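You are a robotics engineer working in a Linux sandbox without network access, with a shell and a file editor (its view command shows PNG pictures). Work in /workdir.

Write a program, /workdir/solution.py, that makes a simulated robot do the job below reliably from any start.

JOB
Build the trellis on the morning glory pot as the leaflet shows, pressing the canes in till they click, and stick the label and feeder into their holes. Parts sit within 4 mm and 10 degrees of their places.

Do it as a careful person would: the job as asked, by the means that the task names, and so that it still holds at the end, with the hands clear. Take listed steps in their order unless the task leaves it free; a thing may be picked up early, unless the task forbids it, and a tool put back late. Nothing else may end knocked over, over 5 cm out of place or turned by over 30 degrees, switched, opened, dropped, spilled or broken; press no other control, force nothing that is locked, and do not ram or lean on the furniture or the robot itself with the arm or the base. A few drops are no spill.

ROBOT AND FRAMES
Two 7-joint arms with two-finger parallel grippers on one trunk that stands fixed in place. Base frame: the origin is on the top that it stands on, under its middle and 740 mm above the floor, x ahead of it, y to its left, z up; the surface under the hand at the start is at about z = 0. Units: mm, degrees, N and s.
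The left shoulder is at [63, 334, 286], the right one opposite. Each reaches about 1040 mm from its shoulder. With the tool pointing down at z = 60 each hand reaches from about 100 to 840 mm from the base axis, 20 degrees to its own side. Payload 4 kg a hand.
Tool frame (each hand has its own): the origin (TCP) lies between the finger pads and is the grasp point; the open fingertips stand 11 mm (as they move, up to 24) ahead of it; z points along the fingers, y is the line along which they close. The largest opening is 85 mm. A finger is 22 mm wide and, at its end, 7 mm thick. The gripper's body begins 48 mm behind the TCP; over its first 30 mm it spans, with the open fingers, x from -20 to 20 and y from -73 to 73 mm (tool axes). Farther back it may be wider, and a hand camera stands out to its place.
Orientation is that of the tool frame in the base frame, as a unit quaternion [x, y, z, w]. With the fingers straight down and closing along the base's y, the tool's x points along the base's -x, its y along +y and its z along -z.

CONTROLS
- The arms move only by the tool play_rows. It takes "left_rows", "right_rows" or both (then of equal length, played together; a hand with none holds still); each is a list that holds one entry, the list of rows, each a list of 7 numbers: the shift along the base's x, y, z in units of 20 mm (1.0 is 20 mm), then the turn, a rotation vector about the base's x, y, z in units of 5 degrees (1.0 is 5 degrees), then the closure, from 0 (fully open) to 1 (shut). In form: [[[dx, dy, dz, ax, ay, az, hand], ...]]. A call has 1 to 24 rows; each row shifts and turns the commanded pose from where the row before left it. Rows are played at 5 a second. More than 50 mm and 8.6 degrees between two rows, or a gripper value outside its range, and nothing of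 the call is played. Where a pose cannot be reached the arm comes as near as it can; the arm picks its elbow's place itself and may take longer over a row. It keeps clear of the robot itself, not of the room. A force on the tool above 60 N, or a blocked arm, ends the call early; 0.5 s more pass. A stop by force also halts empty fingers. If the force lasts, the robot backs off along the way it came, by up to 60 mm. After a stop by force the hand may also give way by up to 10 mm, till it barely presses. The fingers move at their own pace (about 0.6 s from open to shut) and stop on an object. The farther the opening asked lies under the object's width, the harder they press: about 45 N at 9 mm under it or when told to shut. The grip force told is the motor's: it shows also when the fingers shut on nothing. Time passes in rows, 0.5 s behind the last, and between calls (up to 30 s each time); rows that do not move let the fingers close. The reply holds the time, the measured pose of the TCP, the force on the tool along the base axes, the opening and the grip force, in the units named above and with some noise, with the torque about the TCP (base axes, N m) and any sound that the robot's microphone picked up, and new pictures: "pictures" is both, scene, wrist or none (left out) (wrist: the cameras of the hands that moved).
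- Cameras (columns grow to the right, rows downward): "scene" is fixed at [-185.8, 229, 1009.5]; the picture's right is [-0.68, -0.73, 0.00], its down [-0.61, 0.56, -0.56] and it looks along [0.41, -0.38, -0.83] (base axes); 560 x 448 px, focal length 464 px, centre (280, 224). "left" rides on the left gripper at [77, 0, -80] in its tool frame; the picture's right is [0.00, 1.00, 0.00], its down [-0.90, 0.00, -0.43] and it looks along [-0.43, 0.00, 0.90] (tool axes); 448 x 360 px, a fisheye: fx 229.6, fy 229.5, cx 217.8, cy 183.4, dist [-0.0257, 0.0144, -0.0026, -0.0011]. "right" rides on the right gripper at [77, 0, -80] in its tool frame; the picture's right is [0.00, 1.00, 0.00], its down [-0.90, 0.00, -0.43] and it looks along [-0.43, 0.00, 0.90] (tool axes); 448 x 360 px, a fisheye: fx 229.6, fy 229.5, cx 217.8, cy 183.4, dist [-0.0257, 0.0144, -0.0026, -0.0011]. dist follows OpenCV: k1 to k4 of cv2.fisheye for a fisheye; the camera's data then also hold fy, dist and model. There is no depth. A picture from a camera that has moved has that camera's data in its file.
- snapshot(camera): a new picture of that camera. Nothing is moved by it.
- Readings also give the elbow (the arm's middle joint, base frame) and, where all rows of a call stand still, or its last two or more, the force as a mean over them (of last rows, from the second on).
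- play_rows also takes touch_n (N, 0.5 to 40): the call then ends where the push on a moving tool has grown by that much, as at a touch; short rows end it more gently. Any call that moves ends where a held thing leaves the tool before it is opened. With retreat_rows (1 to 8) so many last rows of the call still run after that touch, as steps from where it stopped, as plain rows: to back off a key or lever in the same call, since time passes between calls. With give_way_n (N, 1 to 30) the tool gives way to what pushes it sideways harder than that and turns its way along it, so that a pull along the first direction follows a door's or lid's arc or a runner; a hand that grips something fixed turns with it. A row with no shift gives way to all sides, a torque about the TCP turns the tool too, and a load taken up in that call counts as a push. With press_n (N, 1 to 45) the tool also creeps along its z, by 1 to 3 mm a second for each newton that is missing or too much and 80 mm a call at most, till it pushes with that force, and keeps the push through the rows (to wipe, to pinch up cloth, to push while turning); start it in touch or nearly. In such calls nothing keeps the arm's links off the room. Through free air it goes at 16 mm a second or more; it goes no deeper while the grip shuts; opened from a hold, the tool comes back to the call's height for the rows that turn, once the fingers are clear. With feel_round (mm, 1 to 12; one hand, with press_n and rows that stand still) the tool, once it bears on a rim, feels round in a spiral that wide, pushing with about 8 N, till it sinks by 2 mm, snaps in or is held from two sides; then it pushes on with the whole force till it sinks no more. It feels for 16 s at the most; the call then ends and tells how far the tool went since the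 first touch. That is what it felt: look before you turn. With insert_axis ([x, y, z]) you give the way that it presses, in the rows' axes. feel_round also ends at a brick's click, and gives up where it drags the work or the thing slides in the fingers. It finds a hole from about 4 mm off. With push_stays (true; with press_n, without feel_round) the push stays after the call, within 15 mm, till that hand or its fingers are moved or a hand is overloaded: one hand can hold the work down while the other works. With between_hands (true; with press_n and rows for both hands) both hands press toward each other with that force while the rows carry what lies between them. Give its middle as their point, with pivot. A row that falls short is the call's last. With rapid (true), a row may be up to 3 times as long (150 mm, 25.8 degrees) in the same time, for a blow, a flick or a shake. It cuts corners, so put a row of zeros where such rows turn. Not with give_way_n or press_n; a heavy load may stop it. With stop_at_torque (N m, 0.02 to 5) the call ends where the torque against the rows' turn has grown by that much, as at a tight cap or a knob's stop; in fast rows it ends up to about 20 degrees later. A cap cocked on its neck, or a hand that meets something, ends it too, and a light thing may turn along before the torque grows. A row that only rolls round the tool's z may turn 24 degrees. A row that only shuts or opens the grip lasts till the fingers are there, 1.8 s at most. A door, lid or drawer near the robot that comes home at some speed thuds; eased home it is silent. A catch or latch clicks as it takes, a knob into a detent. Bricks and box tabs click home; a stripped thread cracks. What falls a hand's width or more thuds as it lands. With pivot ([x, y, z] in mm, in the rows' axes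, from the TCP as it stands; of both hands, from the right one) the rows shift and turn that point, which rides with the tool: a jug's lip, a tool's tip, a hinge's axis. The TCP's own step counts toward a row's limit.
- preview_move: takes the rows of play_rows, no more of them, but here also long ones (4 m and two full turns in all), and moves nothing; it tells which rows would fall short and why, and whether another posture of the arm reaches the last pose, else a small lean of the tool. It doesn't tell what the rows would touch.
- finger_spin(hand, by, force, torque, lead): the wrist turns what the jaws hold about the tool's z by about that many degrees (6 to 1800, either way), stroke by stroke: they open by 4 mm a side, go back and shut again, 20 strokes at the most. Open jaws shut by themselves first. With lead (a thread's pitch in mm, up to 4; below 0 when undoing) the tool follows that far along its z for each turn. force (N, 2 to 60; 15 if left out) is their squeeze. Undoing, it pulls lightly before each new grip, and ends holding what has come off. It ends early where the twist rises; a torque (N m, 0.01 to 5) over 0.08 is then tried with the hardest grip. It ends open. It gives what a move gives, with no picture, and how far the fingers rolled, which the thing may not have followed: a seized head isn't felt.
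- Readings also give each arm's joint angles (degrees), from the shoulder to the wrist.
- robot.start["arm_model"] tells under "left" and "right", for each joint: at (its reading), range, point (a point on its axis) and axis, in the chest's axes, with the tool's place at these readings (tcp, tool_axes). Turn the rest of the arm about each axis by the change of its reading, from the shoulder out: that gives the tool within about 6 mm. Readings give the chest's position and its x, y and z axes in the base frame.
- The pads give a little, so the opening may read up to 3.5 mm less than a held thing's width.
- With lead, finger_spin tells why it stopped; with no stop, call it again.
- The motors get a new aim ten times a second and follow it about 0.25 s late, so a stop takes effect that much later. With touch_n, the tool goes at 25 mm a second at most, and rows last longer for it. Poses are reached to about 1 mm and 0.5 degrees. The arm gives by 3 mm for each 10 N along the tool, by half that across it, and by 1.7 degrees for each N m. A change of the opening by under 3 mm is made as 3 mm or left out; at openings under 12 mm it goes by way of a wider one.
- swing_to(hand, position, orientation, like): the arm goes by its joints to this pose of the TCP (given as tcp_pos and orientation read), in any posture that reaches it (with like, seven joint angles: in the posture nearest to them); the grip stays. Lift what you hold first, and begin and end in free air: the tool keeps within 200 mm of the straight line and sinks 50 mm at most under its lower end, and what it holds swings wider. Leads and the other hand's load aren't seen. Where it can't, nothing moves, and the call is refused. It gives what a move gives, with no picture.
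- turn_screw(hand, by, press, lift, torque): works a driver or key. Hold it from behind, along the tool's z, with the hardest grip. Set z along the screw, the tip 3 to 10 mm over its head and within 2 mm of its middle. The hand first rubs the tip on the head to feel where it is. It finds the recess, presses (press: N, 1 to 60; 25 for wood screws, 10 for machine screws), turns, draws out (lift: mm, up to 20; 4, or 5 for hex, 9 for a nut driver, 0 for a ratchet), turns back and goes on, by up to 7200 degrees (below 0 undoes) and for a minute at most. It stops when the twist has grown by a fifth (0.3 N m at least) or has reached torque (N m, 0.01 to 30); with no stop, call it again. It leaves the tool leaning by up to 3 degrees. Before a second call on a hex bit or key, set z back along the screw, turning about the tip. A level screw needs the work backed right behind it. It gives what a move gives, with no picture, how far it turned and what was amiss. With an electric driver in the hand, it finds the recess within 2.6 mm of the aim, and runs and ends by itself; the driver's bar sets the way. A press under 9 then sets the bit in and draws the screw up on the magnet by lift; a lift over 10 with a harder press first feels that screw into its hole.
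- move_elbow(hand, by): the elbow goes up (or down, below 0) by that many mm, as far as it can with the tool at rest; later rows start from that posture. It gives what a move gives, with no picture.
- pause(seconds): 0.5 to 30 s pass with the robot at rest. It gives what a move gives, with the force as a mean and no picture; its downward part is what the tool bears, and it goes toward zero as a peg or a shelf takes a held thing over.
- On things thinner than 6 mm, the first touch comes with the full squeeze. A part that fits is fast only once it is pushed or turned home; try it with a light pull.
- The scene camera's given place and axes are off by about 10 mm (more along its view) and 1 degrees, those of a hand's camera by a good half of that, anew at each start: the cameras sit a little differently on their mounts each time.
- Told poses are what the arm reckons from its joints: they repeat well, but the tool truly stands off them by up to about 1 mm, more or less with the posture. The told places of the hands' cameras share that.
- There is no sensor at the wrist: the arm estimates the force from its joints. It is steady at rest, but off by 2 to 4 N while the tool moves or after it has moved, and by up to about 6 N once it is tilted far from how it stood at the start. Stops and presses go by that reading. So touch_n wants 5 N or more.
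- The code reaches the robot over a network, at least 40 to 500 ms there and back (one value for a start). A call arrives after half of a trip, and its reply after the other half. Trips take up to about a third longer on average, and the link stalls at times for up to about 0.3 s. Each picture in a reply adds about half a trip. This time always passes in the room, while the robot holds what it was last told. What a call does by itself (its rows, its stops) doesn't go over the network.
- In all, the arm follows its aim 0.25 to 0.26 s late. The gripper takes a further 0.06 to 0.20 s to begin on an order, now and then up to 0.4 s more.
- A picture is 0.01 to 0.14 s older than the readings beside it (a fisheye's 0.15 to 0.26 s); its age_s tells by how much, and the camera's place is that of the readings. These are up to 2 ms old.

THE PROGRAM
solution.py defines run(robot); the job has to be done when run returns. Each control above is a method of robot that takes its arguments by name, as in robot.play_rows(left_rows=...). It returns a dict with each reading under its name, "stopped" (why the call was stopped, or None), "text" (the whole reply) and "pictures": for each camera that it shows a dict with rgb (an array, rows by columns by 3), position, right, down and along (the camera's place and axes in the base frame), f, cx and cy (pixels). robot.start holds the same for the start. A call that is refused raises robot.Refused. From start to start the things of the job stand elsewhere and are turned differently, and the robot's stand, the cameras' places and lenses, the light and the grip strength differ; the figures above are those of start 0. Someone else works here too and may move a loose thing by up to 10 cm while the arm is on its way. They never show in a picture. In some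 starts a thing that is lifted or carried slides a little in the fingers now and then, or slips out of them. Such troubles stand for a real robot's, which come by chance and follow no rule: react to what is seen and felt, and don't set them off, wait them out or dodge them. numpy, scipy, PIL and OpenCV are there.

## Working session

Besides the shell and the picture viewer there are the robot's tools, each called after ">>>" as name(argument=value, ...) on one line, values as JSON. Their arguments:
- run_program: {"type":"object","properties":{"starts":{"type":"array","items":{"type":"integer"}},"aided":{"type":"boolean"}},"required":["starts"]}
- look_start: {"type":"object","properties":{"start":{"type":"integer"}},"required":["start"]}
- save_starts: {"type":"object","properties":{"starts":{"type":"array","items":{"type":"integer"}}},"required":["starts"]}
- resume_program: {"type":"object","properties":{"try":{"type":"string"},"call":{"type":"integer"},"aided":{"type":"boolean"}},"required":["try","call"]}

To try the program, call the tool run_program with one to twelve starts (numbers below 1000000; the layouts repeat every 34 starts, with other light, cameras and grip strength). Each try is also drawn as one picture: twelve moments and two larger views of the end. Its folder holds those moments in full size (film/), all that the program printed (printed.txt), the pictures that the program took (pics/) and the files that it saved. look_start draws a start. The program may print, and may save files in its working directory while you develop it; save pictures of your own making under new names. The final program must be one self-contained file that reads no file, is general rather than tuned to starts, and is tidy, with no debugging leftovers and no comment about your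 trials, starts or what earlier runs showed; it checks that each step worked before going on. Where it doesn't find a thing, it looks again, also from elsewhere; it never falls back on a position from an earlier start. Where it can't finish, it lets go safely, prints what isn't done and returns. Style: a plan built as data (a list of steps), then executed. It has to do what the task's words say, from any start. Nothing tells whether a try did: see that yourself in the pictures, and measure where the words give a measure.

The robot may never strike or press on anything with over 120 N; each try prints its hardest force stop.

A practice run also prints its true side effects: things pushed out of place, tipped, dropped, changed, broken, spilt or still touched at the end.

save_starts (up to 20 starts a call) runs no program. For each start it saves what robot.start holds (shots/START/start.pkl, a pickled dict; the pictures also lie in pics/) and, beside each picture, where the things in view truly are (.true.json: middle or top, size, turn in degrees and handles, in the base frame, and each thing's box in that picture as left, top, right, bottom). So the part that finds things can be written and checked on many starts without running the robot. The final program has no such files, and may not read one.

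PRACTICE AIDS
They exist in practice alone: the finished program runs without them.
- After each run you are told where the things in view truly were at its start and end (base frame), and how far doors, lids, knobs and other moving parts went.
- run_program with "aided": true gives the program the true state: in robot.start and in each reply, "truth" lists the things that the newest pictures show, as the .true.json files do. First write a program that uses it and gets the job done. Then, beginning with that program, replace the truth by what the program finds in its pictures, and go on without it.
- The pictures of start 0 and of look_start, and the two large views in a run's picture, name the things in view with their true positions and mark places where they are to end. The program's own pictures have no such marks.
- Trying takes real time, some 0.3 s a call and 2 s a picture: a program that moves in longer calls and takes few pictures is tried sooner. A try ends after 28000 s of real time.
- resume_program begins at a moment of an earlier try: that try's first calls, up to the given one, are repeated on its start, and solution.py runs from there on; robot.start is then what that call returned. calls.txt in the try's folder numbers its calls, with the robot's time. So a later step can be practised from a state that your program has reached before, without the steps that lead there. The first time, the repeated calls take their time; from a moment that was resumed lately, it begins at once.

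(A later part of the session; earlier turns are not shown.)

View /workdir/start0/pics/000_scene.png

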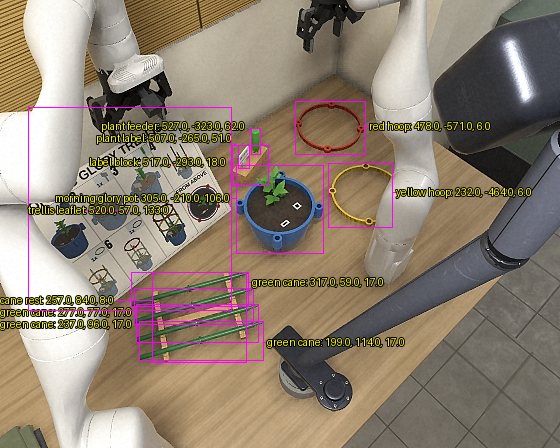

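```bash
cd /workdir && ls runs/003_start5 runs/004_start5/pics runs/005_start5/pics | head -80; cat dev/t_eye.py; ls runs/027_start9/pics | head -50; for i in 013 014 015 016 017 018 019 020 021 022 023 024 025 026; do echo == $i; cut -c1-250 runs/${i}_start9/printed.txt | head -24; done
```

```text
runs/003_start5:
pics

runs/004_start5/pics:
000_left.json
000_left.png
000_right.json
000_right.png
000_scene.json
000_scene.png
003_left.json
003_left.png
006_left.json
006_left.png
008_left.json
008_left.png
010_left.json
010_left.png
013_left.json
013_left.png
015_left.json
015_left.png
017_left.json
017_left.png
020_left.json
020_left.png
022_left.json
022_left.png
026_left.json
026_left.png
028_left.json
028_left.png
031_left.json
031_left.png
033_left.json
033_left.png
037_right.json
037_right.png
039_right.json
039_right.png
043_right.json
043_right.png
045_right.json
045_right.png
051_right.json
051_right.png

runs/005_start5/pics:
000_left.json
000_left.png
000_right.json
000_right.png
000_scene.json
000_scene.png
003_right.json
003_right.png
028_right.json
028_right.png
031_right.json
031_right.png
035_right.json
035_right.png
038_right.json
038_right.png
043_right.json
043_right.png
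047_right.json
047_right.png
052_right.json
052_right.png
055_right.json
055_right.png
059_right.json
059_right.png
063_right.json
063_right.png
066_right.json
066_right.png
070_right.json
070_right.png
import sys,pickle,numpy as np,cv2
exec(''.join(open(f'/workdir/src/{f}.py').read() for f in ('a_head','b_arm','c_vision','d_find','e_hand','f_cell')))
d=pickle.load(open(f'/workdir/runs/{sys.argv[1]}/log.pkl','rb')); st=pickle.load(open('/workdir/runs/012_start9/state7.pkl','rb'))
M={'left':st['hands'][0]['mount'],'right':st['hands'][1]['mount']}
p=np.array(eval(sys.argv[2]),float); cols={'left':[],'right':[]}
for n,cam,lens,T in d['log'][eval(sys.argv[3])]:
    c=Camera(); c.mount=M[cam]; v=View(lens,c,(np.array([[0,0,-999.]]),np.array([1.])))
    dd=np.linalg.norm(p-v.pose[:3,3]); e=unit(v.pose[:3,3]-p)
    r=unit(np.cross(Z,e)); u=np.cross(e,r)
    g=np.stack(np.meshgrid(np.arange(-16,16,0.12),np.arange(20,-20,-0.12)),-1)
    px=v.project(p+g[...,:1]*r+g[...,1:]*u).astype('f4')
    im=cv2.remap(np.clip(v.rgb*1.1,0,255).astype('u1'),px,None,cv2.INTER_CUBIC)
    cv2.putText(im,f'{n} d{dd:.0f} az{heading(e):.0f} el{np.degrees(np.arcsin(e[2])):.0f}',(4,14),0,0.5,(255,0,0),1)
    cols[cam].append(im)
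k=min(map(len,cols.values()))
cv2.imwrite('/workdir/v/a.png',np.vstack([np.hstack(c[:k]) for c in cols.values()])[...,::-1])
511_left.json
511_left.png
513_right.json
513_right.png
521_left.json
521_left.png
523_right.json
523_right.png
530_left.json
530_left.png
532_left.json
532_left.png
534_right.json
534_right.png
550_left.json
550_left.png
552_right.json
552_right.png
566_left.json
566_left.png
568_right.json
568_right.png
587_left.json
587_left.png
589_right.json
589_right.png
605_left.json
605_left.png
607_right.json
607_right.png
625_left.json
625_left.png
627_right.json
627_right.png
647_left.json
647_left.png
649_right.json
649_right.png
664_left.json
664_left.png
666_right.json
666_right.png
687_left.json
687_left.png
689_right.json
689_right.png
== 013
start F [-2.9 -0.4  1. ] hoop [ 404.9 -409.9  342.5] -0.71 tips [ 404.7 -410.2] -0.25 eyes [ 0.4 -0.4 -0.2] [1.  0.6 0.2] [ 0.7 -0.7  1.1] [-0.7  0.1  0.8] ct [0, 0, 0, 0] ([405.0, -410.0, 106.0], -90.0, 0)
again F [-2.9 -0.4  1.1] hoop [ 404.9 -409.9  342.4] -0.71 tips [ 404.8 -410.3] -0.23 eyes [ 0.4 -0.6 -0.3] [0.8 0.6 0.1] [ 0.4 -0.2  1.1] [-0.8  0.2  0.7] ct [0, 0, 0, 0] ([405.0, -410.0, 106.0], -90.0, 0)
x+2 F [-1.8 -0.3  0.2] hoop [ 406.6 -410.3  342.3] -0.7 tips [ 404.8 -410.2] -0.27 eyes [ 2.  -0.8 -0.3] [ 2.6 -0.   0. ] [ 2.1 -0.3  0.9] [ 0.9 -0.3  0.6] ct [0, 0, 0, 0] ([405.0, -410.0, 106.0], -90.0, 0)
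x+1 F [-2.6 -0.8  0. ] hoop [ 407.8 -410.5  342.3] -0.66 tips [ 404.8 -410.3] -0.32 eyes [ 3.1 -0.6 -0.3] [ 3.7 -0.3  0. ] [ 3.8 -0.5  1. ] [ 2.2 -0.3  0.7] ct [0, 0, 0, 0] ([405.0, -410.0, 106.0], -90.0, 0)
x+1 F [-3.4 -1.2 -0.3] hoop [ 408.1 -409.9  342. ] -0.46 tips [ 404.8 -410.3] -0.35 eyes [ 3.3 -0.3 -0.6] [ 3.6  0.2 -0.2] [ 4.6 -0.7  0.6] [2.6 0.8 0.3] ct [0, 0, 0, 0] ([405.0, -410.0, 106.0], -90.0, 0)
x+1 F [-3.6 -1.1  0. ] hoop [ 408.4 -410.4  342.3] -0.29 tips [ 404.8 -410.2] -0.29 eyes [ 3.4 -0.7 -0.3] [ 3.6 -0.5  0.1] [ 5.  -1.6  1. ] [3.  0.3 0.6] ct [0, 0, 0, 0] ([405.0, -410.0, 106.0], -90.0, 0)
x+1 F [-4.2 -0.4  0.3] hoop [ 408.9 -410.5  342.3] -0.09 tips [ 405.3 -410.5] -0.16 eyes [ 3.3 -0.5 -0.3] [ 3.5 -0.1  0.2] [ 5.1 -0.8  0.9] [3.1 0.5 0.3] ct [0, 0, 0, 0] ([405.0, -410.0, 106.0], -90.0, 0)
  MOVED yellow hoop [409.0, -410.0, 349.0] -90.0 -> [405.0, -410.0, 348.0] -90.0 0
back F [ 0.   0.1 -2.1] hoop [ 405.  -410.2  341.8] -0.49 tips [ 404.8 -410.6] -0.17 eyes [ 0.4 -0.4 -0.9] [ 0.8  0.5 -0.5] [ 0.3 -0.   0.5] [-0.6  0.3  0.1] ct [0, 0, 0, 0] ([405.0, -410.0, 106.0], -90.0, 0)
x-2 F [ 0.2  0.3 -1.9] hoop [ 402.5 -410.8  342.2] -0.62 tips [ 404.7 -410.4] -0.16 eyes [-2.1 -1.4 -0.4] [-1.4 -0.  -0.2] [-2.1 -0.4  0.8] [-3.1 -0.5  0.6] ct [0, 0, 0, 0] ([405.0, -410.0, 106.0], -90.0, 0)
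x-1 F [ 0.7  0.1 -2. ] hoop [ 402.  -410.1  341.9] -0.64 tips [ 404.6 -410.3] -0.15 eyes [-2.6 -0.6 -0.7] [-1.9  0.8 -0.4] [-2.4 -0.3  0.5] [-3.6  0.2  0.3] ct [0, 0, 0, 0] ([405.0, -410.0, 106.0], -90.0, 0)
x-1 F [ 3.   0.4 -1.8] hoop [ 401.2 -410.2  342.6] -0.79 tips [ 404.3 -410.6] -0.56 eyes [-3.3 -0.4  0. ] [-2.5  0.4  0.1] [-3.1  0.3  1.2] [-3.7  0.4  1.1] ct [0, 0, 0, 0] ([405.0, -411.0, 106.0], -90.0, 0)
x-1 F [ 2.2  0.6 -2.1] hoop [ 400.6 -410.3  342.8] -1.09 tips [ 403.8 -410.7] -0.97 eyes [-3.7  0.1  0.1] [-2.8  0.4  0.3] [-2.7  0.2  1.4] [-3.7  0.7  1.2] ct [0, 0, 0, 0] ([405.0, -411.0, 106.0], -91.0, 0)
x-1 F [ 3.1  0.2 -2. ] hoop [ 400.5 -410.6  342.5] -1.32 tips [ 403.6 -411.1] -1.25 eyes [-3.7  0.3 -0. ] [-3.   0.5  0. ] [-2.7  0.1  1.1] [-3.7  0.7  1. ] ct [0, 0, 0, 0] ([404.0, -411.0, 106.0], -91.0, 0)
  MOVED yellow hoop [401.0, -410.0, 349.0] -91.0 -> [406.0, -410.0, 348.0] -91.0 0
back F [-2.5 -0.3 -0.9] hoop [ 405.  -410.3  342.4] -0.91 tips [ 403.9 -411.2] -1.22 eyes [ 0.5  1.2 -0.2] [0.3 1.1 0.1] [ 2.1 -0.2  0.9] [1.2 1.7 0.6] ct [0, 0, 0, 0] ([404.0, -411.0, 106.0], -91.0, 0)
== 014
start F [-2.9 -0.4  1. ] hoop [ 404.9 -410.   342.5] -0.71 tips [ 404.7 -410.2] -0.3 eyes [ 0.3 -0.5 -0.1] [0.8 0.7 0.3] [ 0.8 -0.8  1.2] [-0.8  0.3  0.8] ct [0, 0, 0, 0] ([405.0, -410.0, 106.0], -90.0, 0)
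at 0,0 F [-1.2 -1.  -0.4] hoop [ 405.  -410.1  342.4] -0.71 tips [ 404.9 -410.3] -0.25 eyes [ 0.2 -0.6 -0.3] [0.8 0.5 0.1] [ 0.3 -0.   1. ] [-0.9  0.2  0.6] ct [0, 0, 0, 0] ([405.0, -410.0, 106.0], -90.0, 0)
   down F [-1.4 -1.7  0.5] hoop [ 404.8 -410.   341.2] -0.71 tips [ 404.5 -410.3] -0.31 eyes [ 0.3 -0.5 -1.5] [ 1.   0.6 -1.1] [ 0.2  0.2 -0.1] [-0.5  0.3 -0.5] ct [0, 0, 0, 0] ([405.0, -410.0, 106.0], -90.0, 0)
   down F [-1.1 -1.   2.4] hoop [ 404.9 -410.1  340.1] -0.74 tips [ 404.5 -410.1] -0.31 eyes [ 0.5 -0.7 -2.5] [ 1.1  0.3 -2. ] [ 0.3  0.  -1.3] [-0.6  0.1 -1.7] ct [0, 0, 0, 0] ([405.0, -410.0, 106.0], -90.0, 0)
   down F [-1.1 -1.   5.2] hoop [ 405.  -410.1  339.8] -0.67 tips [ 404.6 -410.1] -0.31 eyes [ 0.5 -0.7 -2.6] [ 0.8  0.5 -2.2] [ 0.7 -0.7 -1.7] [-0.3 -0.  -2.2] ct [0, 0, 0, 0] ([405.0, -410.0, 106.0], -90.0, 0)
  MOVED plant label [364.0, -390.0, 115.0] -91.0 -> [364.0, -393.0, 115.0] -91.0 1
  MOVED plant feeder [380.0, -448.0, 126.0] -7.0 -> [379.0, -451.0, 127.0] -7.0 3
  MOVED morning glory pot [405.0, -410.0, 106.0] -90.0 -> [405.0, -413.0, 106.0] -90.0 1
  MOVED plant label [363.0, -394.0, 115.0] -91.0 -> [363.0, -391.0, 115.0] -92.0 2
at -0.7,0 F [-1.7 -5.4  2. ] hoop [ 404.3 -410.8  341.8] -0.66 tips [ 403.2 -411.8] -1.51 eyes [-0.1  2.1 -2.3] [ 0.4 -0.2 -1.7] [ 3.1 -0.4  2. ] [1.7 2.6 1.3] ct [0, 0, 0, 0] ([404.0, -413.0, 106.0], -92.0, 0)
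   down F [-0.7 -4.8  1.3] hoop [ 404.  -410.6  341.4] -0.71 tips [ 403.  -411.8] -1.57 eyes [-0.2  2.3 -2.2] [-0.3  0.5 -1.6] [ 2.9 -0.2  1. ] [1.7 2.6 0.4] ct [0, 0, 0, 0] ([403.0, -413.0, 106.0], -92.0, 0)
   down F [-1.6 -4.3  2.1] hoop [ 404.2 -410.7  340.6] -0.69 tips [ 403. -412.] -1.65 eyes [-0.3  2.5 -2.1] [-0.4  0.5 -1.4] [ 3.2 -0.1 -0.7] [ 1.8  2.8 -1.3] ct [0, 0, 0, 0] ([403.0, -413.0, 106.0], -92.0, 0)
   down F [-0.8 -4.6  2.4] hoop [ 404.  -410.6  340.3] -0.71 tips [ 403. -412.] -1.7 eyes [-0.7  2.7 -2.2] [-0.4  0.5 -1.6] [ 3.  -0.1 -1.3] [ 1.7  2.8 -1.9] ct [0, 0, 0, 0] ([403.0, -413.0, 106.0], -92.0, 0)
at 0.7,0 F [-3.2 -3.3  1.9] hoop [ 405.2 -410.2  341.8] -0.36 tips [ 403.9 -411.1] -1.46 eyes [-0.5  2.6 -0.6] [ 0.  -0.4 -2.1] [ 3.2 -1.1  0.2] [2.3 2.4 1.8] ct [0, 0, 0, 0] ([404.0, -413.0, 106.0], -92.0, 0)
   down F [-3.9 -4.8  2. ] hoop [ 405.4 -409.8  341.6] -0.51 tips [ 403.9 -411.1] -1.38 eyes [0.2 2.4 0.4] [ 0.2  0.6 -1.1] [ 3.3  0.9 -1.2] [2.  2.6 0.3] ct [0, 0, 0, 0] ([404.0, -413.0, 106.0], -91.0, 0)
   down F [-3.8 -5.1  2.6] hoop [ 405.4 -409.6  341.5] -0.5 tips [ 404.  -411.1] -1.3 eyes [0.1 2.5 0.4] [ 0.1  0.8 -0.8] [ 3.5 -0.2 -1.3] [ 1.9  2.7 -0.1] ct [0, 0, 0, 0] ([404.0, -412.0, 106.0], -91.0, 0)
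   down F [-4.2 -5.8  4.8] hoop [ 405.3 -410.2  341.4] -0.49 tips [ 403.9 -411.6] -1.32 eyes [-0.   2.4  0.4] [ 0.4  0.4 -0.9] [ 3.6 -0.3 -1.6] [ 1.9  2.9 -0.3] ct [0, 0, 0, 0] ([404.0, -413.0, 106.0], -91.0, 0)
at 0,0.7 F [-2.4 -3.7  0.8] hoop [ 405.1 -409.4  343.6] -0.55 tips [ 403.9 -410.3] -1.75 eyes [-0.8  2.6  3.9] [-0.4  0.1 -0.7] [ 3.  -0.9 -0.7] [2.2 2.5 3.9] ct [0, 0, 0, 0] ([404.0, -412.0, 106.0], -92.0, 0)
   down F [-2.9 -3.7  2.2] hoop [ 404.8 -408.8  343.6] -0.56 tips [ 403.9 -409.8] -1.67 eyes [-0.9  2.7  4.3] [-0.6  0.3 -0.3] [ 2.6 -0.6 -1. ] [1.9 2.8 3.5] ct [0, 0, 0, 0] ([404.0, -411.0, 106.0], -92.0, 0)
   down F [-3.  -2.9  3.4] hoop [ 404.7 -409.4  343.5] -0.54 tips [ 403.7 -410.5] -1.66 eyes [-0.9  2.9  4.5] [-0.3 -0.   0.2] [ 3.  -1.  -1.4] [2.  2.7 2.8] ct [0, 0, 0, 0] ([404.0, -412.0, 106.0], -92.0, 0)
   down F [-3.1 -3.8  5.9] hoop [ 404.3 -409.5  343.5] -0.49 tips [ 403.5 -410.8] -1.62 eyes [-1.1  2.9  4.6] [-0.7  0.3  1. ] [ 2.8 -0.7 -1.6] [1.9 3.  2.1] ct [0, 0, 0, 0] ([404.0, -412.0, 106.0], -92.0, 0)
at 0,-0.7 F [-0.4 -3.6  2.9] hoop [ 404.7 -410.4  343.6] -0.55 tips [ 403.7 -411.3] -1.78 eyes [-1.1  2.8  2.7] [-0.6 -0.3  0.6] [ 3.8 -1.2  0.4] [1.9 2.6 2.5] ct [0, 0, 0, 0] ([404.0, -412.0, 106.0], -92.0, 0)
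   down F [-0.9 -2.1  2.2] hoop [ 404.5 -410.3  343.5] -0.6 tips [ 403.5 -411.6] -1.72 eyes [-0.9  2.7  3.6] [-0.8  0.3  1.5] [ 3.1 -1.  -0.6] [1.8 2.9 1.6] ct [0, 0, 0, 0] ([404.0, -412.0, 106.0], -92.0, 0)
   down F [-0.7 -2.7  1.2] hoop [ 404.7 -410.2  343. ] -0.73 tips [ 403.5 -411.3] -1.84 eyes [-0.6  2.8  3.5] [-0.3  0.1  2.2] [ 3.4 -0.6 -1.4] [ 2.   2.8 -0.2] ct [0, 0, 0, 0] ([404.0, -412.0, 106.0], -92.0, 0)
== 015
[[   1.     -0.09   -0.    392.3 ]
 [  -0.09   -1.     -0.   -501.2 ]
 [  -0.      0.     -1.    368.9 ]
 [   0.      0.      0.      1.  ]] 7.3
start F [-2.9 -0.4  1. ] hoop [ 404.9 -410.   342.5] -0.71 tips [ 404.7 -410.2] -0.3 eyes [ 0.3 -0.5 -0.1] [0.8 0.7 0.3] [ 0.8 -0.8  1.2] [-0.8  0.3  0.8] ct [0, 0, 0, 0] ([405.0, -410.0, 106.0], -90.0, 0)
released F [-2.7 -0.3  1.2] hoop [ 405.  -410.2  340.6] -0.73 tips [ 404.6 -410.3] -0.36 eyes [ 0.4 -0.8 -2.7] [ 1.   0.3 -2. ] [ 0.8 -1.1 -0.1] [-0.5  0.  -0.8] ct [0, 0, 0, 0] ([405.0, -410.0, 106.0], -90.0, 0)
[{'name': 'yellow hoop', 'centre': [405.0, -410.0, 347.0], 'size': [193.0, 193.0, 12.0], 'yaw': -91.0, 'tilt': 1, 'foot_top_z': [339.0, 355.0]}, {'name': 'red hoop', 'centre': [584.0, -800.0, 6.0], 'size': [193.0, 193.0, 12.0], 'yaw': 26.0, 'tilt': 0
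== 016
start F [-2.9 -0.4  1. ] hoop [ 404.9 -410.   342.5] -0.71 tips [ 404.7 -410.2] -0.3 eyes [ 0.3 -0.5 -0.1] [0.8 0.7 0.3] [ 0.8 -0.8  1.2] [-0.8  0.3  0.8] ct [0, 0, 0, 0] ([405.0, -410.0, 106.0], -90.0, 0)
aligned F [-1.8 -0.5  0.2] hoop [ 404.9 -410.3  342.8] -0.73 tips [ 404.6 -410.1] -0.27 eyes [ 0.4 -1.2  0.7] [0.9 0.1 1.1] [ 0.4 -0.5  1. ] [-0.6 -0.3  0.6] ct [0, 0, 0, 0] ([405.0, -410.0, 106.0], -90.0, 0)
  err [-0.22 -0.18 -0.28  0.07  0.17 -0.41]
aligned F [-2.9 -1.4 -0.4] hoop [ 405.2 -409.9  342.9] -0.24 tips [ 404.7 -410.2] -0.33 eyes [-0.1  0.2  1.4] [ 0.6 -0.1  0.8] [ 1.3 -1.1  0.5] [0.2 0.8 1.1] ct [0, 0, 0, 0] ([405.0, -410.0, 106.0], -90.0, 0)
  err [ 0.48  0.42 -0.19  0.14 -0.19  0.12]
aligned F [-1.2 -1.8 -1.5] hoop [ 405.2 -410.1  342.4] -0.23 tips [ 404.6 -410.3] -0.31 eyes [ 0.3 -0.2  0.5] [ 0.7  0.1 -0.1] [ 1.2 -0.8  0.4] [0.4 0.6 0.9] ct [0, 0, 0, 0] ([405.0, -410.0, 106.0], -90.0, 0)
  err [ 0.47  0.19 -0.04 -0.22 -0.25  0.09]
released F [-1.2 -1.7 -1. ] hoop [ 405.2 -410.3  338.2] -0.26 tips [ 404.7 -410.2] -0.29 eyes [ 0.2 -0.6 -6. ] [ 0.6  0.  -4.6] [ 1.4 -1.5 -1.6] [ 0.2  0.5 -3.1] ct [0, 0, 0, 0] ([405.0, -410.0, 106.0], -90.0, 0)
[{'name': 'yellow hoop', 'centre': [406.0, -410.0, 344.0], 'size': [193.0, 193.0, 12.0], 'yaw': -90.0, 'tilt': 1, 'foot_top_z': [335.0, 354.0]}]
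== 017
start F [-2.9 -0.4  1. ] hoop [ 404.9 -410.   342.5] -0.71 tips [ 404.7 -410.2] -0.3 eyes [ 0.3 -0.5 -0.1] [0.8 0.7 0.3] [ 0.8 -0.8  1.2] [-0.8  0.3  0.8] ct [0, 0, 0, 0] ([405.0, -410.0, 106.0], -90.0, 0)
tips [ 404.18 -409.29   -1.07    0.     -0.     -0.33] 0.696969696969697
45 [ 0.24 -0.07 -0.17] 0.6363636363636364 183
135 [-0.25 -0.08 -0.21] 0.6666666666666666 177
225 [-0.19 -0.66 -0.51] 0.6296296296296297 182
315 [-0.01  0.14  0.04] 0.2727272727272727 155
== 018
start F [-2.9 -0.4  1. ] hoop [ 404.9 -410.   342.4] -0.71 tips [ 404.9 -410.3] -0.25 eyes [ 0.4 -0.7  1.7] [0.8 0.7 2.2] [ 0.7 -0.3  3.1] [-0.9  0.1  2.7] ct [0, 0, 0, 0] ([405.0, -410.0, 106.0], -90.0, 0)
released F [-2.7 -0.4  1.2] hoop [ 404.9 -410.2  340.5] -0.74 tips [ 404.8 -410.3] -0.27 eyes [ 0.3 -0.9 -0.8] [ 0.9  0.5 -0.1] [ 0.5 -0.4  1.8] [-0.8 -0.   1. ] ct [0, 0, 0, 0] ([405.0, -410.0, 106.0], -90.0, 0)
[{'name': 'yellow hoop', 'centre': [405.0, -410.0, 347.0], 'size': [193.0, 193.0, 12.0], 'yaw': -91.0, 'tilt': 1, 'foot_top_z': [339.0, 355.0]}]
released F [-2.7 -0.4  1.2] hoop [ 405.  -410.2  340.5] -0.77 tips [ 404.8 -410.3] -0.26 eyes [ 0.4 -0.7 -0.9] [ 0.8  0.6 -0.1] [ 0.7 -0.8  1.8] [-0.9 -0.1  1. ] ct [0, 0, 0, 0] ([405.0, -410.0, 106.0], -90.0, 0)
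[{'name': 'yellow hoop', 'centre': [405.0, -410.0, 347.0], 'size': [193.0, 193.0, 12.0], 'yaw': -91.0, 'tilt': 1, 'foot_top_z': [339.0, 355.0]}]
released F [-2.8 -0.3  1.2] hoop [ 404.9 -410.2  340.4] -0.74 tips [ 404.8 -410.3] -0.24 eyes [ 0.3 -0.8 -0.9] [ 0.6  0.8 -0.1] [0.1 0.4 1.7] [-0.8 -0.   0.9] ct [0, 0, 0, 0] ([405.0, -410.0, 106.0], -90.0, 0)
[{'name': 'yellow hoop', 'centre': [405.0, -410.0, 347.0], 'size': [193.0, 193.0, 12.0], 'yaw': -91.0, 'tilt': 1, 'foot_top_z': [339.0, 355.0]}]
wide F [-2.8 -0.3  1.1] hoop [ 405.  -410.3  340.5] -0.76 tips [ 404.8 -410.3] -0.25 eyes [ 0.3 -0.9 -0.9] [ 0.7  0.7 -0.1] [0.1 1.  1.9] [-0.7 -0.1  1.1] ct [0, 0, 0, 0] ([405.0, -410.0, 106.0], -90.0, 0)
away F [-1.9 -0.8 -2.3] hoop [ 404.8 -410.1  340.5] -0.73 tips [ 404.6 -410.2] -0.32 eyes [ 0.2 -0.4 -1. ] [ 0.7  0.5 -0.1] [1.4 0.6 2. ] [-0.6 -0.2  1.1] ct [0, 0, 0, 0] ([405.0, -410.0, 106.0], -90.0, 0)
[{'name': 'yellow hoop', 'centre': [405.0, -410.0, 347.0], 'size': [193.0, 193.0, 12.0], 'yaw': -91.0, 'tilt': 1, 'foot_top_z': [339.0, 355.0]}]
== 019
start F [-2.9 -0.4  1. ] hoop [ 405.  -410.   342.3] -0.71 tips [ 404.8 -410.2] -0.25 eyes [ 0.4 -0.7  1.6] [0.8 0.8 2.2] [ 0.9 -0.3  3. ] [-0.8  0.2  2.5] ct [0, 0, 0, 0] ([405.0, -410.0, 106.0], -90.0, 0)
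< truncated lines 223-247 >
...op [ 471.39 -477.48] sup 0.45 0.77
down F [-0.9 -1.1  1.9] T [0.24, -0.15, 0.28] eye [-0.05 -0.01 -0.95] near z -6.5 top [ 471.39 -477.48] sup 0.45 0.75
down F [-1.3 -1.3  2.4] T [0.26, -0.19, 0.32] eye [-0.29  0.29 -0.78] near z -8.8 top [ 471.39 -477.48] sup 0.55 0.75
down F [-2.5  0.   2.5] T [0.42, -0.25, 0.34] eye [-0.22  0.34 -1.16] near z -11.6 top [ 471.39 -477.48] sup 0.52 0.75
up F [-1.  -0.5  0.5] T [0.34, -0.09, 0.15] eye [-0.28  0.16 -1.22] near z -9.2 top [ 471.39 -477.48] sup 0.45 0.75
up F [-1.2 -0.2 -0.3] T [0.1, -0.16, 0.08] eye [-0.14 -0.08 -1.33] near z -5.6 top [ 471.39 -477.48] sup 0.52 0.78
up F [-0.7  0.4 -2.9] T [-0.08, -0.15, 0.03] eye [-0.04 -0.13 -1.17] near z -2.7 top [ 471.39 -477.48] sup 0.45 0.78
up F [-1.5 -1.  -3.7] T [0.05, -0.24, 0.02] eye [-0.07 -0.02 -0.97] near z 0.0 top [ 471.39 -477.48] sup 0.45 0.81
up F [-2.9  0.6 -3.5] T [-0.14, -0.3, 0.08] eye [ 0.   -0.35 -1.  ] near z 3.3 top [ 471.39 -477.48] sup 0.52 0.82
== 021
start F [-2.9 -0.4  1. ] hoop [ 405.  -410.   342.3] -0.71 tips [ 404.8 -410.2] -0.25 eyes [ 0.4 -0.7  1.6] [0.8 0.8 2.2] [ 0.9 -0.3  3. ] [-0.8  0.2  2.5] ct [0, 0, 0, 0] ([405.0, -410.0, 106.0], -90.0, 0)
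centre F [-1.7  0.1 -2.5] hoop [ 404.9 -410.5  346.6] -0.23 tips [ 404.8 -410.4] -0.25 eyes [-0.4 -0.4  7.4] [ 0.5 -0.9  6.2] [ 0.9 -0.7  5.8] [-0.5  0.4  6.9] ct [0, 0, 0, 0] ([405.0, -410.0, 106.0], -90.0, 0)
dir 0 F [-3.4  0.1 -1.8] hoop [ 408.6 -410.2  347. ] -0.11 tips [ 404.8 -410.6] -0.38 eyes [ 3.2 -0.1  6.9] [ 4.4 -1.2  7.3] [3.8 1.4 7. ] [3.1 1.1 6.6] ct [0, 0, 0, 0] ([405.0, -410.0, 106.0], -90.0, 0)
     rel [3.73 0.36] along 3.73 yaw 0.27
dir 180 F [ 1.6 -0.5 -1.5] hoop [ 400.9 -411.2  347.6] -0.92 tips [ 404.5 -411.3] -1.05 eyes [-4.  -0.5  7.9] [-3.7 -0.2  7.8] [-3.5  0.1  7.3] [-4.   0.8  7.4] ct [0, 0, 0, 0] ([405.0, -411.0, 106.0], -91.0, 0)
     rel [-3.59  0.1 ] along 3.59 yaw 0.13
dir 90 F [-0.5 -1.4 -1. ] hoop [ 404.1 -407.5  348. ] -1.06 tips [ 404.5 -410.9] -1.03 eyes [-0.7  2.9  8.1] [-0.8  3.9  8.1] [0.6 2.  7.9] [-0.8  3.7  7.9] ct [0, 0, 0, 0] ([405.0, -411.0, 106.0], -91.0, 0)
     rel [-0.38  3.38] along 3.38 yaw -0.04
dir 270 F [-0.1  2.8 -1.1] hoop [ 404.3 -415.2  347.2] -1.01 tips [ 404.5 -411.8] -1.12 eyes [-0.6 -4.   7.7] [-0.2 -3.8  7.6] [ 0.  -3.   6.7] [-0.7 -2.5  6.8] ct [0, 0, 0, 0] ([405.0, -411.0, 106.0], -91.0, 0)
     rel [-0.17 -3.4 ] along 3.40 yaw 0.11
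dir 45 F [ 0.  -1.  -0.4] hoop [ 407.2 -409.3  347. ] -0.97 tips [ 404.5 -411.1] -1.2 eyes [2.2 1.5 7.3] [1.9 2.1 7.3] [3.6 0.8 6.7] [2.5 2.5 6.8] ct [0, 0, 0, 0] ([405.0, -411.0, 106.0], -91.0, 0)
     rel [2.69 1.8 ] along 3.17 yaw 0.23
dir 225 F [ 2.   1.6 -1.3] hoop [ 401.9 -414.2  347.1] -1.4 tips [ 404.5 -411.8] -1.56 eyes [-3.1 -2.4  7. ] [-3.  -2.2  7.2] [-2.7 -1.9  7.1] [-2.9 -1.7  6.9] ct [0, 0, 0, 0] ([405.0, -411.0, 106.0], -91.0, 0)
     rel [-2.56 -2.35] along 3.47 yaw 0.16
dir 135 F [ 2.  -1.9 -0.9] hoop [ 401.5 -409.2  346.8] -1.82 tips [ 404.1 -411.4] -1.79 eyes [-3.   1.4  6.6] [-2.8  2.3  7.3] [-2.6  3.3  7. ] [-3.1  2.6  6.2] ct [0, 0, 0, 0] ([405.0, -412.0, 106.0], -92.0, 0)
     rel [-2.61  2.22] along 3.41 yaw -0.03
dir 315 F [-2.6  2.9 -1.1] hoop [ 406.2 -415.2  346.9] -1.21 tips [ 404.5 -412.8] -1.47 eyes [ 1.1 -3.1  7.4] [ 2.7 -4.4  7.1] [ 1.8 -2.4  6.5] [ 1.  -1.1  6.7] ct [0, 0, 0, 0] ([405.0, -412.0, 106.0], -91.0, 0)
     rel [ 1.61 -2.38] along 2.82 yaw 0.26
yaw 2.8 F [-1.  -3.1 -1.4] hoop [ 404.2 -413.3  347.5] 1.57 tips [ 404.6 -413.2] -0.31 eyes [-2.9  1.6  7.3] [-4.  -0.6  7.4] [ 2.2 -2.1  7.7] [1.1 2.7 7.7] ct [0, 0, 0, 0] ([405.0, -413.0, 106.0], -90.0, 0)
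     rel [-0.42 -0.12] yaw 1.87
yaw -2.8 F [-0.6  0.3 -4. ] hoop [ 403.3 -413.8  347.8] -2.37 tips [ 403.9 -413.1] -1.01 eyes [ 0.5 -2.8  8.2] [1.2 0.4 8.1] [-2.   0.3  7.5] [-2.8 -1.5  7.6] ct [0, 0, 0, 0] ([404.0, -413.0, 106.0], -91.0, 0)
     rel [-0.6  -0.69] yaw -1.36
== 022
start F [-2.9 -0.4  1. ] hoop [ 405.  -410.   342.3] -0.69 tips [ 404.8 -410.2] -0.25 eyes [ 0.4 -0.6  1.7] [0.7 0.8 2.2] [ 0.8 -0.3  3. ] [-0.8  0.2  2.5] ct [0, 0, 0, 0] ([405.0, -410.0, 106.0], -90.0, 0)
over F [-2.1 -1.2 -1.6] T [0.15, -0.39, 0.16] eye [ 1.83 -1.6  30.68] near z 30.4 tilt 0.3 top [ 470.35 -343.11] sup 0.47 0.67
in F [-1.6 -0.9  0.3] T [0.03, -0.22, 0.21] eye [-0.58  0.72  3.26] near z 3.0 tilt 0.3 top [ 470.35 -343.11] sup 0.00 0.77
in F [-1.5 -0.7 -1. ] T [0.09, -0.18, 0.24] eye [ 0.1  -0.05  1.77] near z 1.5 tilt 0.4 top [ 470.35 -343.11] sup 0.07 0.75
down F [-1.6 -0.9  0.6] T [0.17, -0.15, 0.25] eye [-0.09 -0.09 -0.36] near z -0.7 tilt 0.3 top [ 470.35 -343.11] sup 0.07 0.76
down F [-1.  -0.9  1.9] T [0.18, -0.04, 0.2] eye [-0.07 -0.07 -1.15] near z -1.8 tilt 0.4 top [ 470.35 -343.11] sup 0.13 0.78
down F [-1.4 -1.5  2.2] T [0.23, -0.15, 0.19] eye [-0.18 -0.1  -1.52] near z -3.8 tilt 1.8 top [ 470.35 -343.11] sup 0.07 0.74
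down F [-1.5 -1.3  2.2] T [0.24, -0.14, 0.18] eye [ 0.12 -0.27 -1.12] near z -4.2 tilt 2.6 top [ 470.35 -343.11] sup 0.13 0.72
down F [-2.1 -2.5  2.9] T [0.44, -0.14, 0.24] eye [-0.04 -0.21 -1.08] near z -5.7 tilt 4.1 top [ 470.35 -343.11] sup 0.00 0.72
down F [-2.8 -2.6  3. ] T [0.49, -0.22, 0.23] eye [ 0.15 -0.16 -1.18] near z -7.2 tilt 5.4 top [ 470.35 -343.11] sup 0.00 0.69
down F [-2.4 -1.9  4.7] T [0.39, -0.14, 0.23] eye [ 0.38 -0.29 -1.37] near z -8.9 tilt 7.0 top [ 470.35 -343.11] sup 0.00 0.62
down F [-2.2 -1.6  3.7] T [0.34, -0.14, 0.25] eye [ 0.39 -0.33 -1.22] near z -10.5 tilt 8.8 top [ 470.35 -343.11] sup 0.07 0.55
down F [-1.6 -1.3  4.1] T [0.3, -0.03, 0.24] eye [ 0.32 -0.19 -1.07] near z -11.8 tilt 10.2 top [ 470.35 -343.11] sup 0.00 0.58
down F [-1.4 -1.1  5.3] T [0.29, 0.04, 0.23] eye [-0.02 -0.07 -1.75] near z -13.5 tilt 11.2 top [ 470.35 -343.11] sup 0.00 0.56
down F [-1.  -0.8  6.5] T [0.31, 0.18, 0.23] eye [ 0.14 -0.14 -1.67] near z -14.7 tilt 12.5 top [ 470.35 -343.11] sup 0.00 0.55
down F [-2.4  0.5  7.7] T [0.11, 0.11, 0.24] eye [ 0.72 -0.42 -1.35] near z -15.8 tilt 14.0 top [ 470.35 -343.11] sup 0.00 0.51
up F [-3.3  1.3  3.2] T [0.05, -0.05, 0.21] eye [ 0.76 -0.66 -1.91] near z -16.4 tilt 14.0 top [ 470.35 -343.11] sup 0.00 0.51
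up F [-2.1  0.5 -3.7] T [-0.06, -0.33, 0.17] eye [ 0.77 -0.82 -1.8 ] near z -15.6 tilt 13.5 top [ 470.35 -343.11] sup 0.00 0.51
up F [-2.2  0.3 -7.5] T [-0.18, -0.47, 0.08] eye [ 0.98 -1.16 -1.71] near z -13.5 tilt 11.7 top [ 470.35 -343.11] sup 0.00 0.55
up F [-0.8  0.3 -8.3] T [-0.27, -0.38, 0.05] eye [ 0.48 -0.77 -1.14] near z -10.5 tilt 9.5 top [ 470.35 -343.11] sup 0.00 0.66
== 023
start F [-2.9 -0.4  1. ] hoop [ 405.  -410.   342.3] -0.71 tips [ 404.8 -410.2] -0.25 eyes [ 0.4 -0.7  1.6] [0.8 0.8 2.2] [ 0.9 -0.3  3. ] [-0.8  0.2  2.5] ct [0, 0, 0, 0] ([405.0, -410.0, 106.0], -90.0, 0)
aligned F [-1.   0.1 -0.3] hoop [ 405.3 -409.8  342.7] -0.23 tips [ 404.9 -410.1] -0.24 eyes [-0.1  0.   2.6] [0.5 0.3 2.1] [ 1.5 -0.7  2.7] [0.1 0.7 3.2] ct [0, 0, 0, 0] ([405.0, -410.0, 106.0], -90.0, 0)
0
Traceback (most recent call last):
  File "solution.py", line 1580, in run
    w=c.travel(L,rk); L.line(raised(opts[w][1][1],20),10); L.steer(opts[w][1][1],4); P('left in')
  File "solution.py", line 1005, in travel
    raise NoWay(f"the {hand.name} hand has no free way")
<run_path>.NoWay: the left hand has no free way
== 024
start F [-2.9 -0.4  1. ] hoop [ 405.  -410.   342.3] -0.69 tips [ 404.9 -410.3] -0.24 eyes [ 0.4 -0.6  1.6] [0.8 0.8 2.2] [ 0.8 -0.3  3. ] [-0.9  0.2  2.5] ct [0, 0, 0, 0] ([405.0, -410.0, 106.0], -90.0, 0)
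aligned F [-0.5 -0.7 -1.6] hoop [ 404.9 -410.3  343.7] -0.27 tips [ 404.7 -410.1] -0.24 eyes [-0.4 -0.7  3.6] [-0.3  0.5  4.1] [ 0.9 -0.7  3.7] [-0.4  0.2  3.3] ct [0, 0, 0, 0] ([405.0, -410.0, 106.0], -90.0, 0)
0 [ 63.   24.4 -30.4  71.7  57.8  54.5 116.7] [-28.4   8.6  -0.8  85.6  -0.1  86.   23. ]
Traceback (most recent call last):
  File "solution.py", line 1581, in run
    wh,sw,q=L.arm.postures(np.array([o[1][0] for o in opts]),np.arange(-75,76,15.)); l,h=sp.clearance(q); print(len(q),l.max(),h.max(),set(wh))
                                                                                                                       ~~~~~^^
ValueError: zero-size array to reduction operation maximum which has no identity
== 025
start F [-2.9 -0.4  1. ] hoop [ 405.  -410.   342.3] -0.71 tips [ 404.8 -410.2] -0.25 eyes [ 0.4 -0.7  1.6] [0.8 0.8 2.2] [ 0.9 -0.3  3. ] [-0.8  0.2  2.5] ct [0, 0, 0, 0] ([405.0, -410.0, 106.0], -90.0, 0)
aligned F [-0.8 -1.1 -1. ] hoop [ 404.7 -410.2  341.8] -0.25 tips [ 404.8 -410.2] -0.23 eyes [-0.5 -0.4  1.5] [ 0.1 -0.1  1.3] [ 0.8 -0.9  2. ] [-0.4  0.4  2.3] ct [0, 0, 0, 0] ([405.0, -410.0, 106.0], -90.0, 0)
free F [-0.8 -1.1 -0.5] hoop [ 404.8 -410.4  339.2] -0.26 tips [ 404.6 -410.2] -0.28 eyes [-0.3 -0.6 -2.4] [ 0.3 -0.4 -1.1] [ 1.3 -1.7  0.8] [-0.2  0.3 -0.4] ct [0, 0, 0, 0] ([405.0, -410.0, 106.0], -90.0, 0)
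[[   0.65   -0.76    0.    470.77]
 [  -0.76   -0.65   -0.01 -477.01]
 [   0.01    0.     -1.    376.  ]
 [   0.      0.      0.      1.  ]]
over F [-0.7  0.1 -0.6] hoop [ 404.6 -410.4  339.3] -0.25 tips [ 404.7 -410.6] -0.4 eyes [-0.1 -0.7 -2.3] [ 0.1 -0.4 -1. ] [0.5 0.1 0.9] [ 0.5  0.  -0.3] ct [0, 0, 0, 0] ([405.0, -410.0, 106.0], -90.0, 0)
press F [-0.9 -0.5 -0.8] hoop [ 404.7 -410.3  339.3] -0.31 tips [ 404.8 -410.6] -0.42 eyes [ 0.1 -0.7 -2.3] [ 0.2 -0.4 -1.1] [0.3 0.5 0.9] [-0.1  0.6 -0.4] ct [0, 0, 0, 0] ([405.0, -410.0, 106.0], -90.0, 0)
     z 1.3
press F [-0.1 -0.2  0.2] hoop [ 404.7 -410.5  339.2] -0.29 tips [ 404.7 -410.6] -0.44 eyes [-0.1 -0.8 -2.3] [ 0.1 -0.4 -1.1] [0.4 0.1 0.8] [ 0.3  0.2 -0.5] ct [0, 0, 0, 0] ([405.0, -410.0, 106.0], -90.0, 0)
     z 0.5
press F [-1.  -1.2  0.9] hoop [ 404.6 -410.3  338.3] -0.34 tips [ 404.6 -410.4] -0.45 eyes [-0.1 -0.7 -2.5] [ 0.1 -0.2 -1.2] [ 0.4  0.  -1. ] [ 0.4  0.1 -2.3] ct [0, 0, 0, 0] ([405.0, -410.0, 106.0], -90.0, 0)
     z -1.3
press F [-0.5 -0.8  2.7] hoop [ 404.7 -410.3  338. ] -0.32 tips [ 404.7 -410.4] -0.4 eyes [ 0.1 -0.7 -2.6] [ 0.1 -0.2 -1.2] [ 0.3  0.1 -1.5] [ 0.5 -0.2 -2.9] ct [0, 0, 0, 0] ([405.0, -410.0, 106.0], -90.0, 0)
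     z -1.9
press F [-1.   0.   3.5] hoop [ 404.7 -410.4  338. ] -0.35 tips [ 404.6 -410.6] -0.39 eyes [ 0.2 -0.7 -2.5] [ 0.2 -0.2 -1. ] [ 0.3  0.6 -1.6] [ 0.6 -0.3 -3.1] ct [0, 0, 0, 0] ([405.0, -410.0, 106.0], -90.0, 0)
     z -2.3
press F [-1.5 -0.5  6. ] hoop [ 404.8 -410.2  337.7] -0.36 tips [ 405.1 -410.9] -0.44 eyes [-0.1 -0.3 -2.2] [-0.1  0.3 -0.7] [ 0.3  0.5 -2.3] [ 0.3  0.2 -3.9] ct [0, 0, 0, 0] ([405.0, -410.0, 106.0], -90.0, 0)
     z -3.3
press F [-1.2 -1.5  7.5] hoop [ 404.8 -410.3  337.3] -0.32 tips [ 404.7 -410.4] -0.47 eyes [-0.  -0.4 -2.5] [ 0.  -0.1 -0.6] [ 0.6  0.1 -2.9] [ 0.7 -0.2 -4.8] ct [0, 0, 0, 0] ([405.0, -410.0, 106.0], -90.0, 0)
     z -4.0
press F [-2.3 -0.6  7.8] hoop [ 404.6 -410.2  337. ] -0.26 tips [ 404.8 -410.7] -0.41 eyes [-0.4 -0.3 -3.1] [-0.   0.1  0.1] [ 0.5  0.2 -2.9] [ 0.6 -0.  -6. ] ct [0, 0, 0, 0] ([405.0, -410.0, 106.0], -90.0, 0)
     z -5.2
== 026
start F [-2.9 -0.4  1. ] hoop [ 405.  -410.   342.3] -0.71 tips [ 404.8 -410.2] -0.25 eyes [ 0.4 -0.7  1.6] [0.8 0.8 2.2] [ 0.9 -0.3  3. ] [-0.8  0.2  2.5] ct [0, 0, 0, 0] ([405.0, -410.0, 106.0], -90.0, 0)
aligned F [-1.1 -0.8 -0.9] hoop [ 404.8 -409.6  341.9] -0.25 tips [ 404.8 -410.2] -0.26 eyes [-0.3  0.2  1.7] [0.4 0.3 1.3] [ 1.2 -0.7  2.1] [-0.2  1.   2.5] ct [0, 0, 0, 0] ([405.0, -410.0, 106.0], -90.0, 0)
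   near -2 F [ 0.  -0.3  1.7] [0.11, 0.08, 0.22] lag [ 0.07 -1.17  0.83  0.11 -0.03  0.13]
   near -6 F [-2.4  0.5  5.8] [-0.02, -0.23, 0.24] lag [ 0.27 -0.87  2.3  -0.01 -0.21  0.24]
   near -10 F [-1.2 -0.2  3.2] [0.09, -0.36, 0.29] lag [-0.03 -0.92  1.79  0.08 -0.51  0.12]
   near -14 F [-0.4 -1.   3.8] [0.18, -0.05, 0.35] lag [ 0.37 -1.04  1.37  0.33 -0.01  0.25]
   near -18 F [-2.   0.7  5. ] [-0.2, -0.18, 0.2] lag [ 0.17 -1.53  2.54  0.55  0.03  0.25]
   near -21 F [-1.3 -1.7  8.5] [0.22, -0.11, 0.22] lag [ 0.17 -1.84  4.    0.27 -0.1  -0.11]
pushed F [-1.4 -1.6  8.3] hoop [ 406.1 -409.7  330.3] -0.8 tips [ 404.8 -410.2] -0.23 eyes [ 1.6 -1.2  0.2] [ 2.   0.3 -1.1] [  1.7   0.3 -19.7] [  0.4   0.8 -18.4] ct [0, 0, 0, 0] ([405.0, -410.0, 106.0], -90.0, 0)
free F [-2.  -0.6  0.3] hoop [ 405.9 -410.2  330.2] -0.63 tips [ 404.8 -410.4] -0.31 eyes [ 1.  -1.2 -0.1] [ 1.5 -0.2 -1.2] [  1.1   1.2 -19.5] [  0.5   0.6 -18.3] ct [0, 0, 0, 0] ([405.0, -410.0, 106.0], -90.0, 0)
up F [-1.   1.6 -2.7] hoop [ 406.2 -409.7  330.5] -0.93 tips [ 404.7 -410.2] -0.33 eyes [ 1.7 -2.1  3.4] [ 2.3  0.  -0.4] [  2.2   0.4 -22.3] [  0.8   1.  -18.5] ct [0, 0, 0, 0] ([405.0, -410.0, 106.0], -90.0, 0)
80
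over F [ 0.1 -1.6 -1. ] hoop [ 406.1 -408.7  330.6] -1.13 tips [ 404.8 -409.8] -0.22 eyes [1.6 0.3 4.7] [3.4 1.8 0.4] [  0.7   4.5 -23.6] [  0.3   1.7 -19.3] ct [0, 0, 0, 0] ([405.0, -410.0, 106.0], -90.0, 0)
gripped F [-2.  -1.9 -0.3] hoop [ 407.2 -407.3  330. ] -0.08 tips [ 406.2 -409.8] 0.89 eyes [1.2 1.  5.1] [2.6 1.3 1.2] [  0.1   6.4 -25.1] [  0.7   1.1 -21.3] ct [0, 0, 0, 0] ([407.0, -410.0, 106.0], -89.0, 0)
   near 3.1523970311964433 F [ 2.   2.5 -0.7] [0.22, -0.22, 0.07] lag [-0.02  0.39  0.22  0.75 -0.72 -0.31]
levelled F [ 1.4  3.4 -0.8] hoop [ 407.1 -408.1  330.3] 0.9 tips [ 406.7 -410.2] 1.82 eyes [0.6 0.9 4.5] [1.9 1.2 0.8] [ -0.4   5.8 -23.9] [  0.1   0.7 -20.2] ct [0, 0, 0, 0] ([407.0, -411.0, 106.0], -88.0, 0)
   near -2 F [-1.7  0.2  0.3] [0.34, -0.21, 0.0] lag [ 0.32  0.    0.85  0.36 -0.52 -0.54]
   near -6 F [-2.3  0.7  5.9] [0.03, -0.26, -0.01] lag [ 0.16  0.04  1.88  0.22  0.07 -0.29]
   near -10 F [-2.3 -0.2  6.9] [0.09, -0.02, 0.19] lag [-0.21 -0.56  2.65  0.34  0.13 -0.3 ]
   near -14 F [-1.3  0.9  3.3] [-0.16, -0.04, 0.05] lag [-0.19  0.1   0.86  0.01 -0.08 -0.31]
   near -18 F [-2.5 -1.   4.5] [-0.01, -0.21, 0.05] lag [-0.37  0.23  1.39 -0.12  0.31 -0.31]
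   near -21 F [-3.1  0.1  5.9] [-0.1, -0.31, 0.2] lag [-0.17  0.24  1.65 -0.31  0.13 -0.43]
pushed F [-2.9  0.   5.7] hoop [ 406.3 -409.9  323. ] 1.94 tips [ 406.5 -410.8] 2.23 eyes [ -0.1   1.6 -18.3] [  0.1   1.3 -14. ] [ -0.4   2.7 -15.6] [ -0.8   1.  -19.9] ct [0, 0, 0, 0] ([407.0, -411.0, 106.0], -88.0, 0)
  MOVED plant feeder [383.0, -450.0, 126.0] -5.0 -> [381.0, -447.0, 126.0] -6.0 2
```

```bash
cd /workdir && grep -n "def run" -A40 runs/026_start9/solution.py | tail -44 | cut -c1-260; grep -n "def run" -A22 runs/021_start9/solution.py | tail -24 | cut -c1-220; sed -n '450,460p;600,610p' runs/027_start9/calls.txt | cut -c1-160
```

```text
1498-                o={k:v for k,v in kw.items() if k not in('hand','left_rows','right_rows','position','orientation','like')}
1499-                print(f"   #{s.n} t{r['time']} {name[:5]} {h[0]} {o or ''} p{r[h+'_tcp_pos']} F{r[h+'_contact_force']} w{r[h+'_grip_width']}/{r[h+'_finger_force']}",ex or '')
1500-            elif ex: print('   #',s.n,name,ex)
1501-            return r
1502-        return f
1503-    def save(s): pickle.dump(dict(log=s.log,fits=s.fits),open('log.pkl','wb'))
1504-TRUE={'pot':'morning glory pot','label':'plant label','feeder':'plant feeder','cane':'green cane','yellow':'yellow hoop','red':'red hoop','leaflet':'trellis leaflet','tips':'morning glory pot'}
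1505-def versus(truth,g):
1506-    c=[a for a in truth or [] if a['name']==TRUE[g.kind]]
1507-    m=carry(g.pose,{'pot':106,'tips':106,'yellow':6,'red':6}.get(g.kind,LENGTH.get(g.kind,0)/2)*Z)
1508-    if not c: return f'at {m}'
--
1571:def run(robot):
1572-    b=setup(robot,'/workdir/runs/012_start9/state7.pkl'); L,R=b.cell.hands; c=b.cell
1573-    P=Probe(b,R,'yellow',b.cell.things['pot'],shift(405.3,-409.8,348)@turn(Z,-0.7))
1574-    P('start'); R.load='yellow'; R.grasp=P.grasp
1575-    def level(): return shift(*P.pot[:2,3],340)@turn(Z,heading(P.pot[:2,0]))
1576-    def to(side,near,far,g,pace=1.5):
1577-        R.line(canted(level(),side,near,far)@g,pace); print('   near',near,'F',R.force,R.readings['right_wrist_torque'],'lag',step_between(R.aim,R.pose))
1578-    g=P.grasp
1579-    R.line(raised(R.aim,4)); R.steer(raised(level(),2)@g,5); P('aligned')
1580-    for near in (-2,-6,-10,-14,-18,-21): to(270,near,-1,g)
1581-    P('pushed')
1582-    R.open_to(24); R.load=None; P.grasp=None; R.rest(1); P('free'); 
1583-    R.line(R.aim@shift(z=-70))
1584-    def Q(tag): P.grasp=None; return P(tag)
1585-    Q('up')
1586-    c.park(L)
1587-    G=[(abs(t),pinch(frame(corner(a,6))@turn(Z,a+f)@DOWN,24.5 if t else 20,t)) for a in (82,90,98) for f in (90,270) for t in (0,25,-25)]
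1588-    opts=[(k,[P.hoop@g@shift(z=-60),P.hoop@g,raised(level(),-20)@g,raised(level(),-119)@g]) for k,g in G]
1589-    c.things.pop('yellow',None)
1590-    rk=c.work_space(R,24,'yellow').rank(opts,R.joints); print(len(rk))
1591-    w=c.travel(R,rk); g=G[w][1]
1592-    c.look_at(L,carry(P.pot,330*Z),(260,300,340),(35,25,50)); Q('over')
1593-    R.line(P.hoop@g@shift(z=-15),10); R.steer(P.hoop@g,3); R.open_to(0); e=Q('gripped'); g=P.grasp
1594-    near=e[:2,2].mean()
1595-    to(90,near,-19,g); P('levelled')
1596-    for near in (-2,-6,-10,-14,-18,-21): to(90,near,-20,g)
1597-    P('pushed'); g=P.grasp
1598-    R.steer(raised(level(),-60)@g,10); P('60')
1599-    R.steer(raised(level(),-110)@g,12); P('110')
1600-    R.steer(raised(level(),-120)@g,5); P('120')
1601-    R.open_to(20); Q('free')
1602-    ROB.save()
1485-            s.n+=1
1486-            if r.get('truth'):
1487-                for a in r['truth']:
1488-                    o=[b for b in s.known if b['name']==a['name']]
1489-                    if a['name']!='green cane':
1490-                        if o and np.abs(np.array(a['centre'])-o[0]['centre']).max()>2.5 and a['name'] not in s.busy(): print('  MOVED',a['name'],o[0]['centre'],o[0]['yaw'],'->',a['centre'],a['yaw'],a['tilt'])
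--
1561:def run(robot):
1562-    b=setup(robot,'/workdir/runs/012_start9/state7.pkl'); L,R=b.cell.hands; c=b.cell
1563-    P=Probe(b,R,'yellow',b.cell.things['pot'],shift(405.3,-409.8,348)@turn(Z,-0.7))
1564-    P('start')
1565-    def go(dx,dy,yaw,n=3):
1566-        goal=shift(P.pot[0,3]+dx,P.pot[1,3]+dy,347)@turn(Z,heading(P.pot[:2,0])+yaw)@P.grasp
1567-        R.line(goal,1.0); R.steer(goal,1)
1568-    go(0,0,0); P('centre')
1569-    for a in (0,180,90,270,45,225,135,315):
1570-        d=4.5*direction(a,0); go(d[0],d[1],0); P(f'dir {a}')
1571-        print('     rel',(P.hoop[:2,3]-P.pot[:2,3]),'along %.2f'%((P.hoop[:3,3]-P.pot[:3,3])@direction(a,0)),'yaw %.2f'%(heading(P.hoop[:2,0])-heading(P.pot[:2,0])))
1572-        go(0,0,0)
1573-    for y in (2.8,-2.8):
1574-        go(0,0,y); P(f'yaw {y}')
1575-        print('     rel',(P.hoop[:2,3]-P.pot[:2,3]),'yaw %.2f'%(heading(P.hoop[:2,0])-heading(P.pot[:2,0])))
1576-        go(0,0,0)
1577-    ROB.save()
450 918.3 s play_rows
451 919.2 s play_rows
452 920.0 s play_rows
453 920.9 s play_rows
454 921.8 s play_rows
455 923.0 s pause
456 923.1 s snapshot
457 924.4 s pause
458 924.5 s snapshot
459 925.5 s play_rows
460 926.4 s play_rows
600 1062.2 s play_rows
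601 1063.1 s play_rows
602 1064.0 s play_rows
603 1064.8 s play_rows
604 1065.7 s play_rows
605 1066.9 s play_rows
606 1068.1 s pause
607 1068.3 s snapshot
608 1069.5 s pause
609 1069.6 s snapshot
610 1072.2 s play_rows
```

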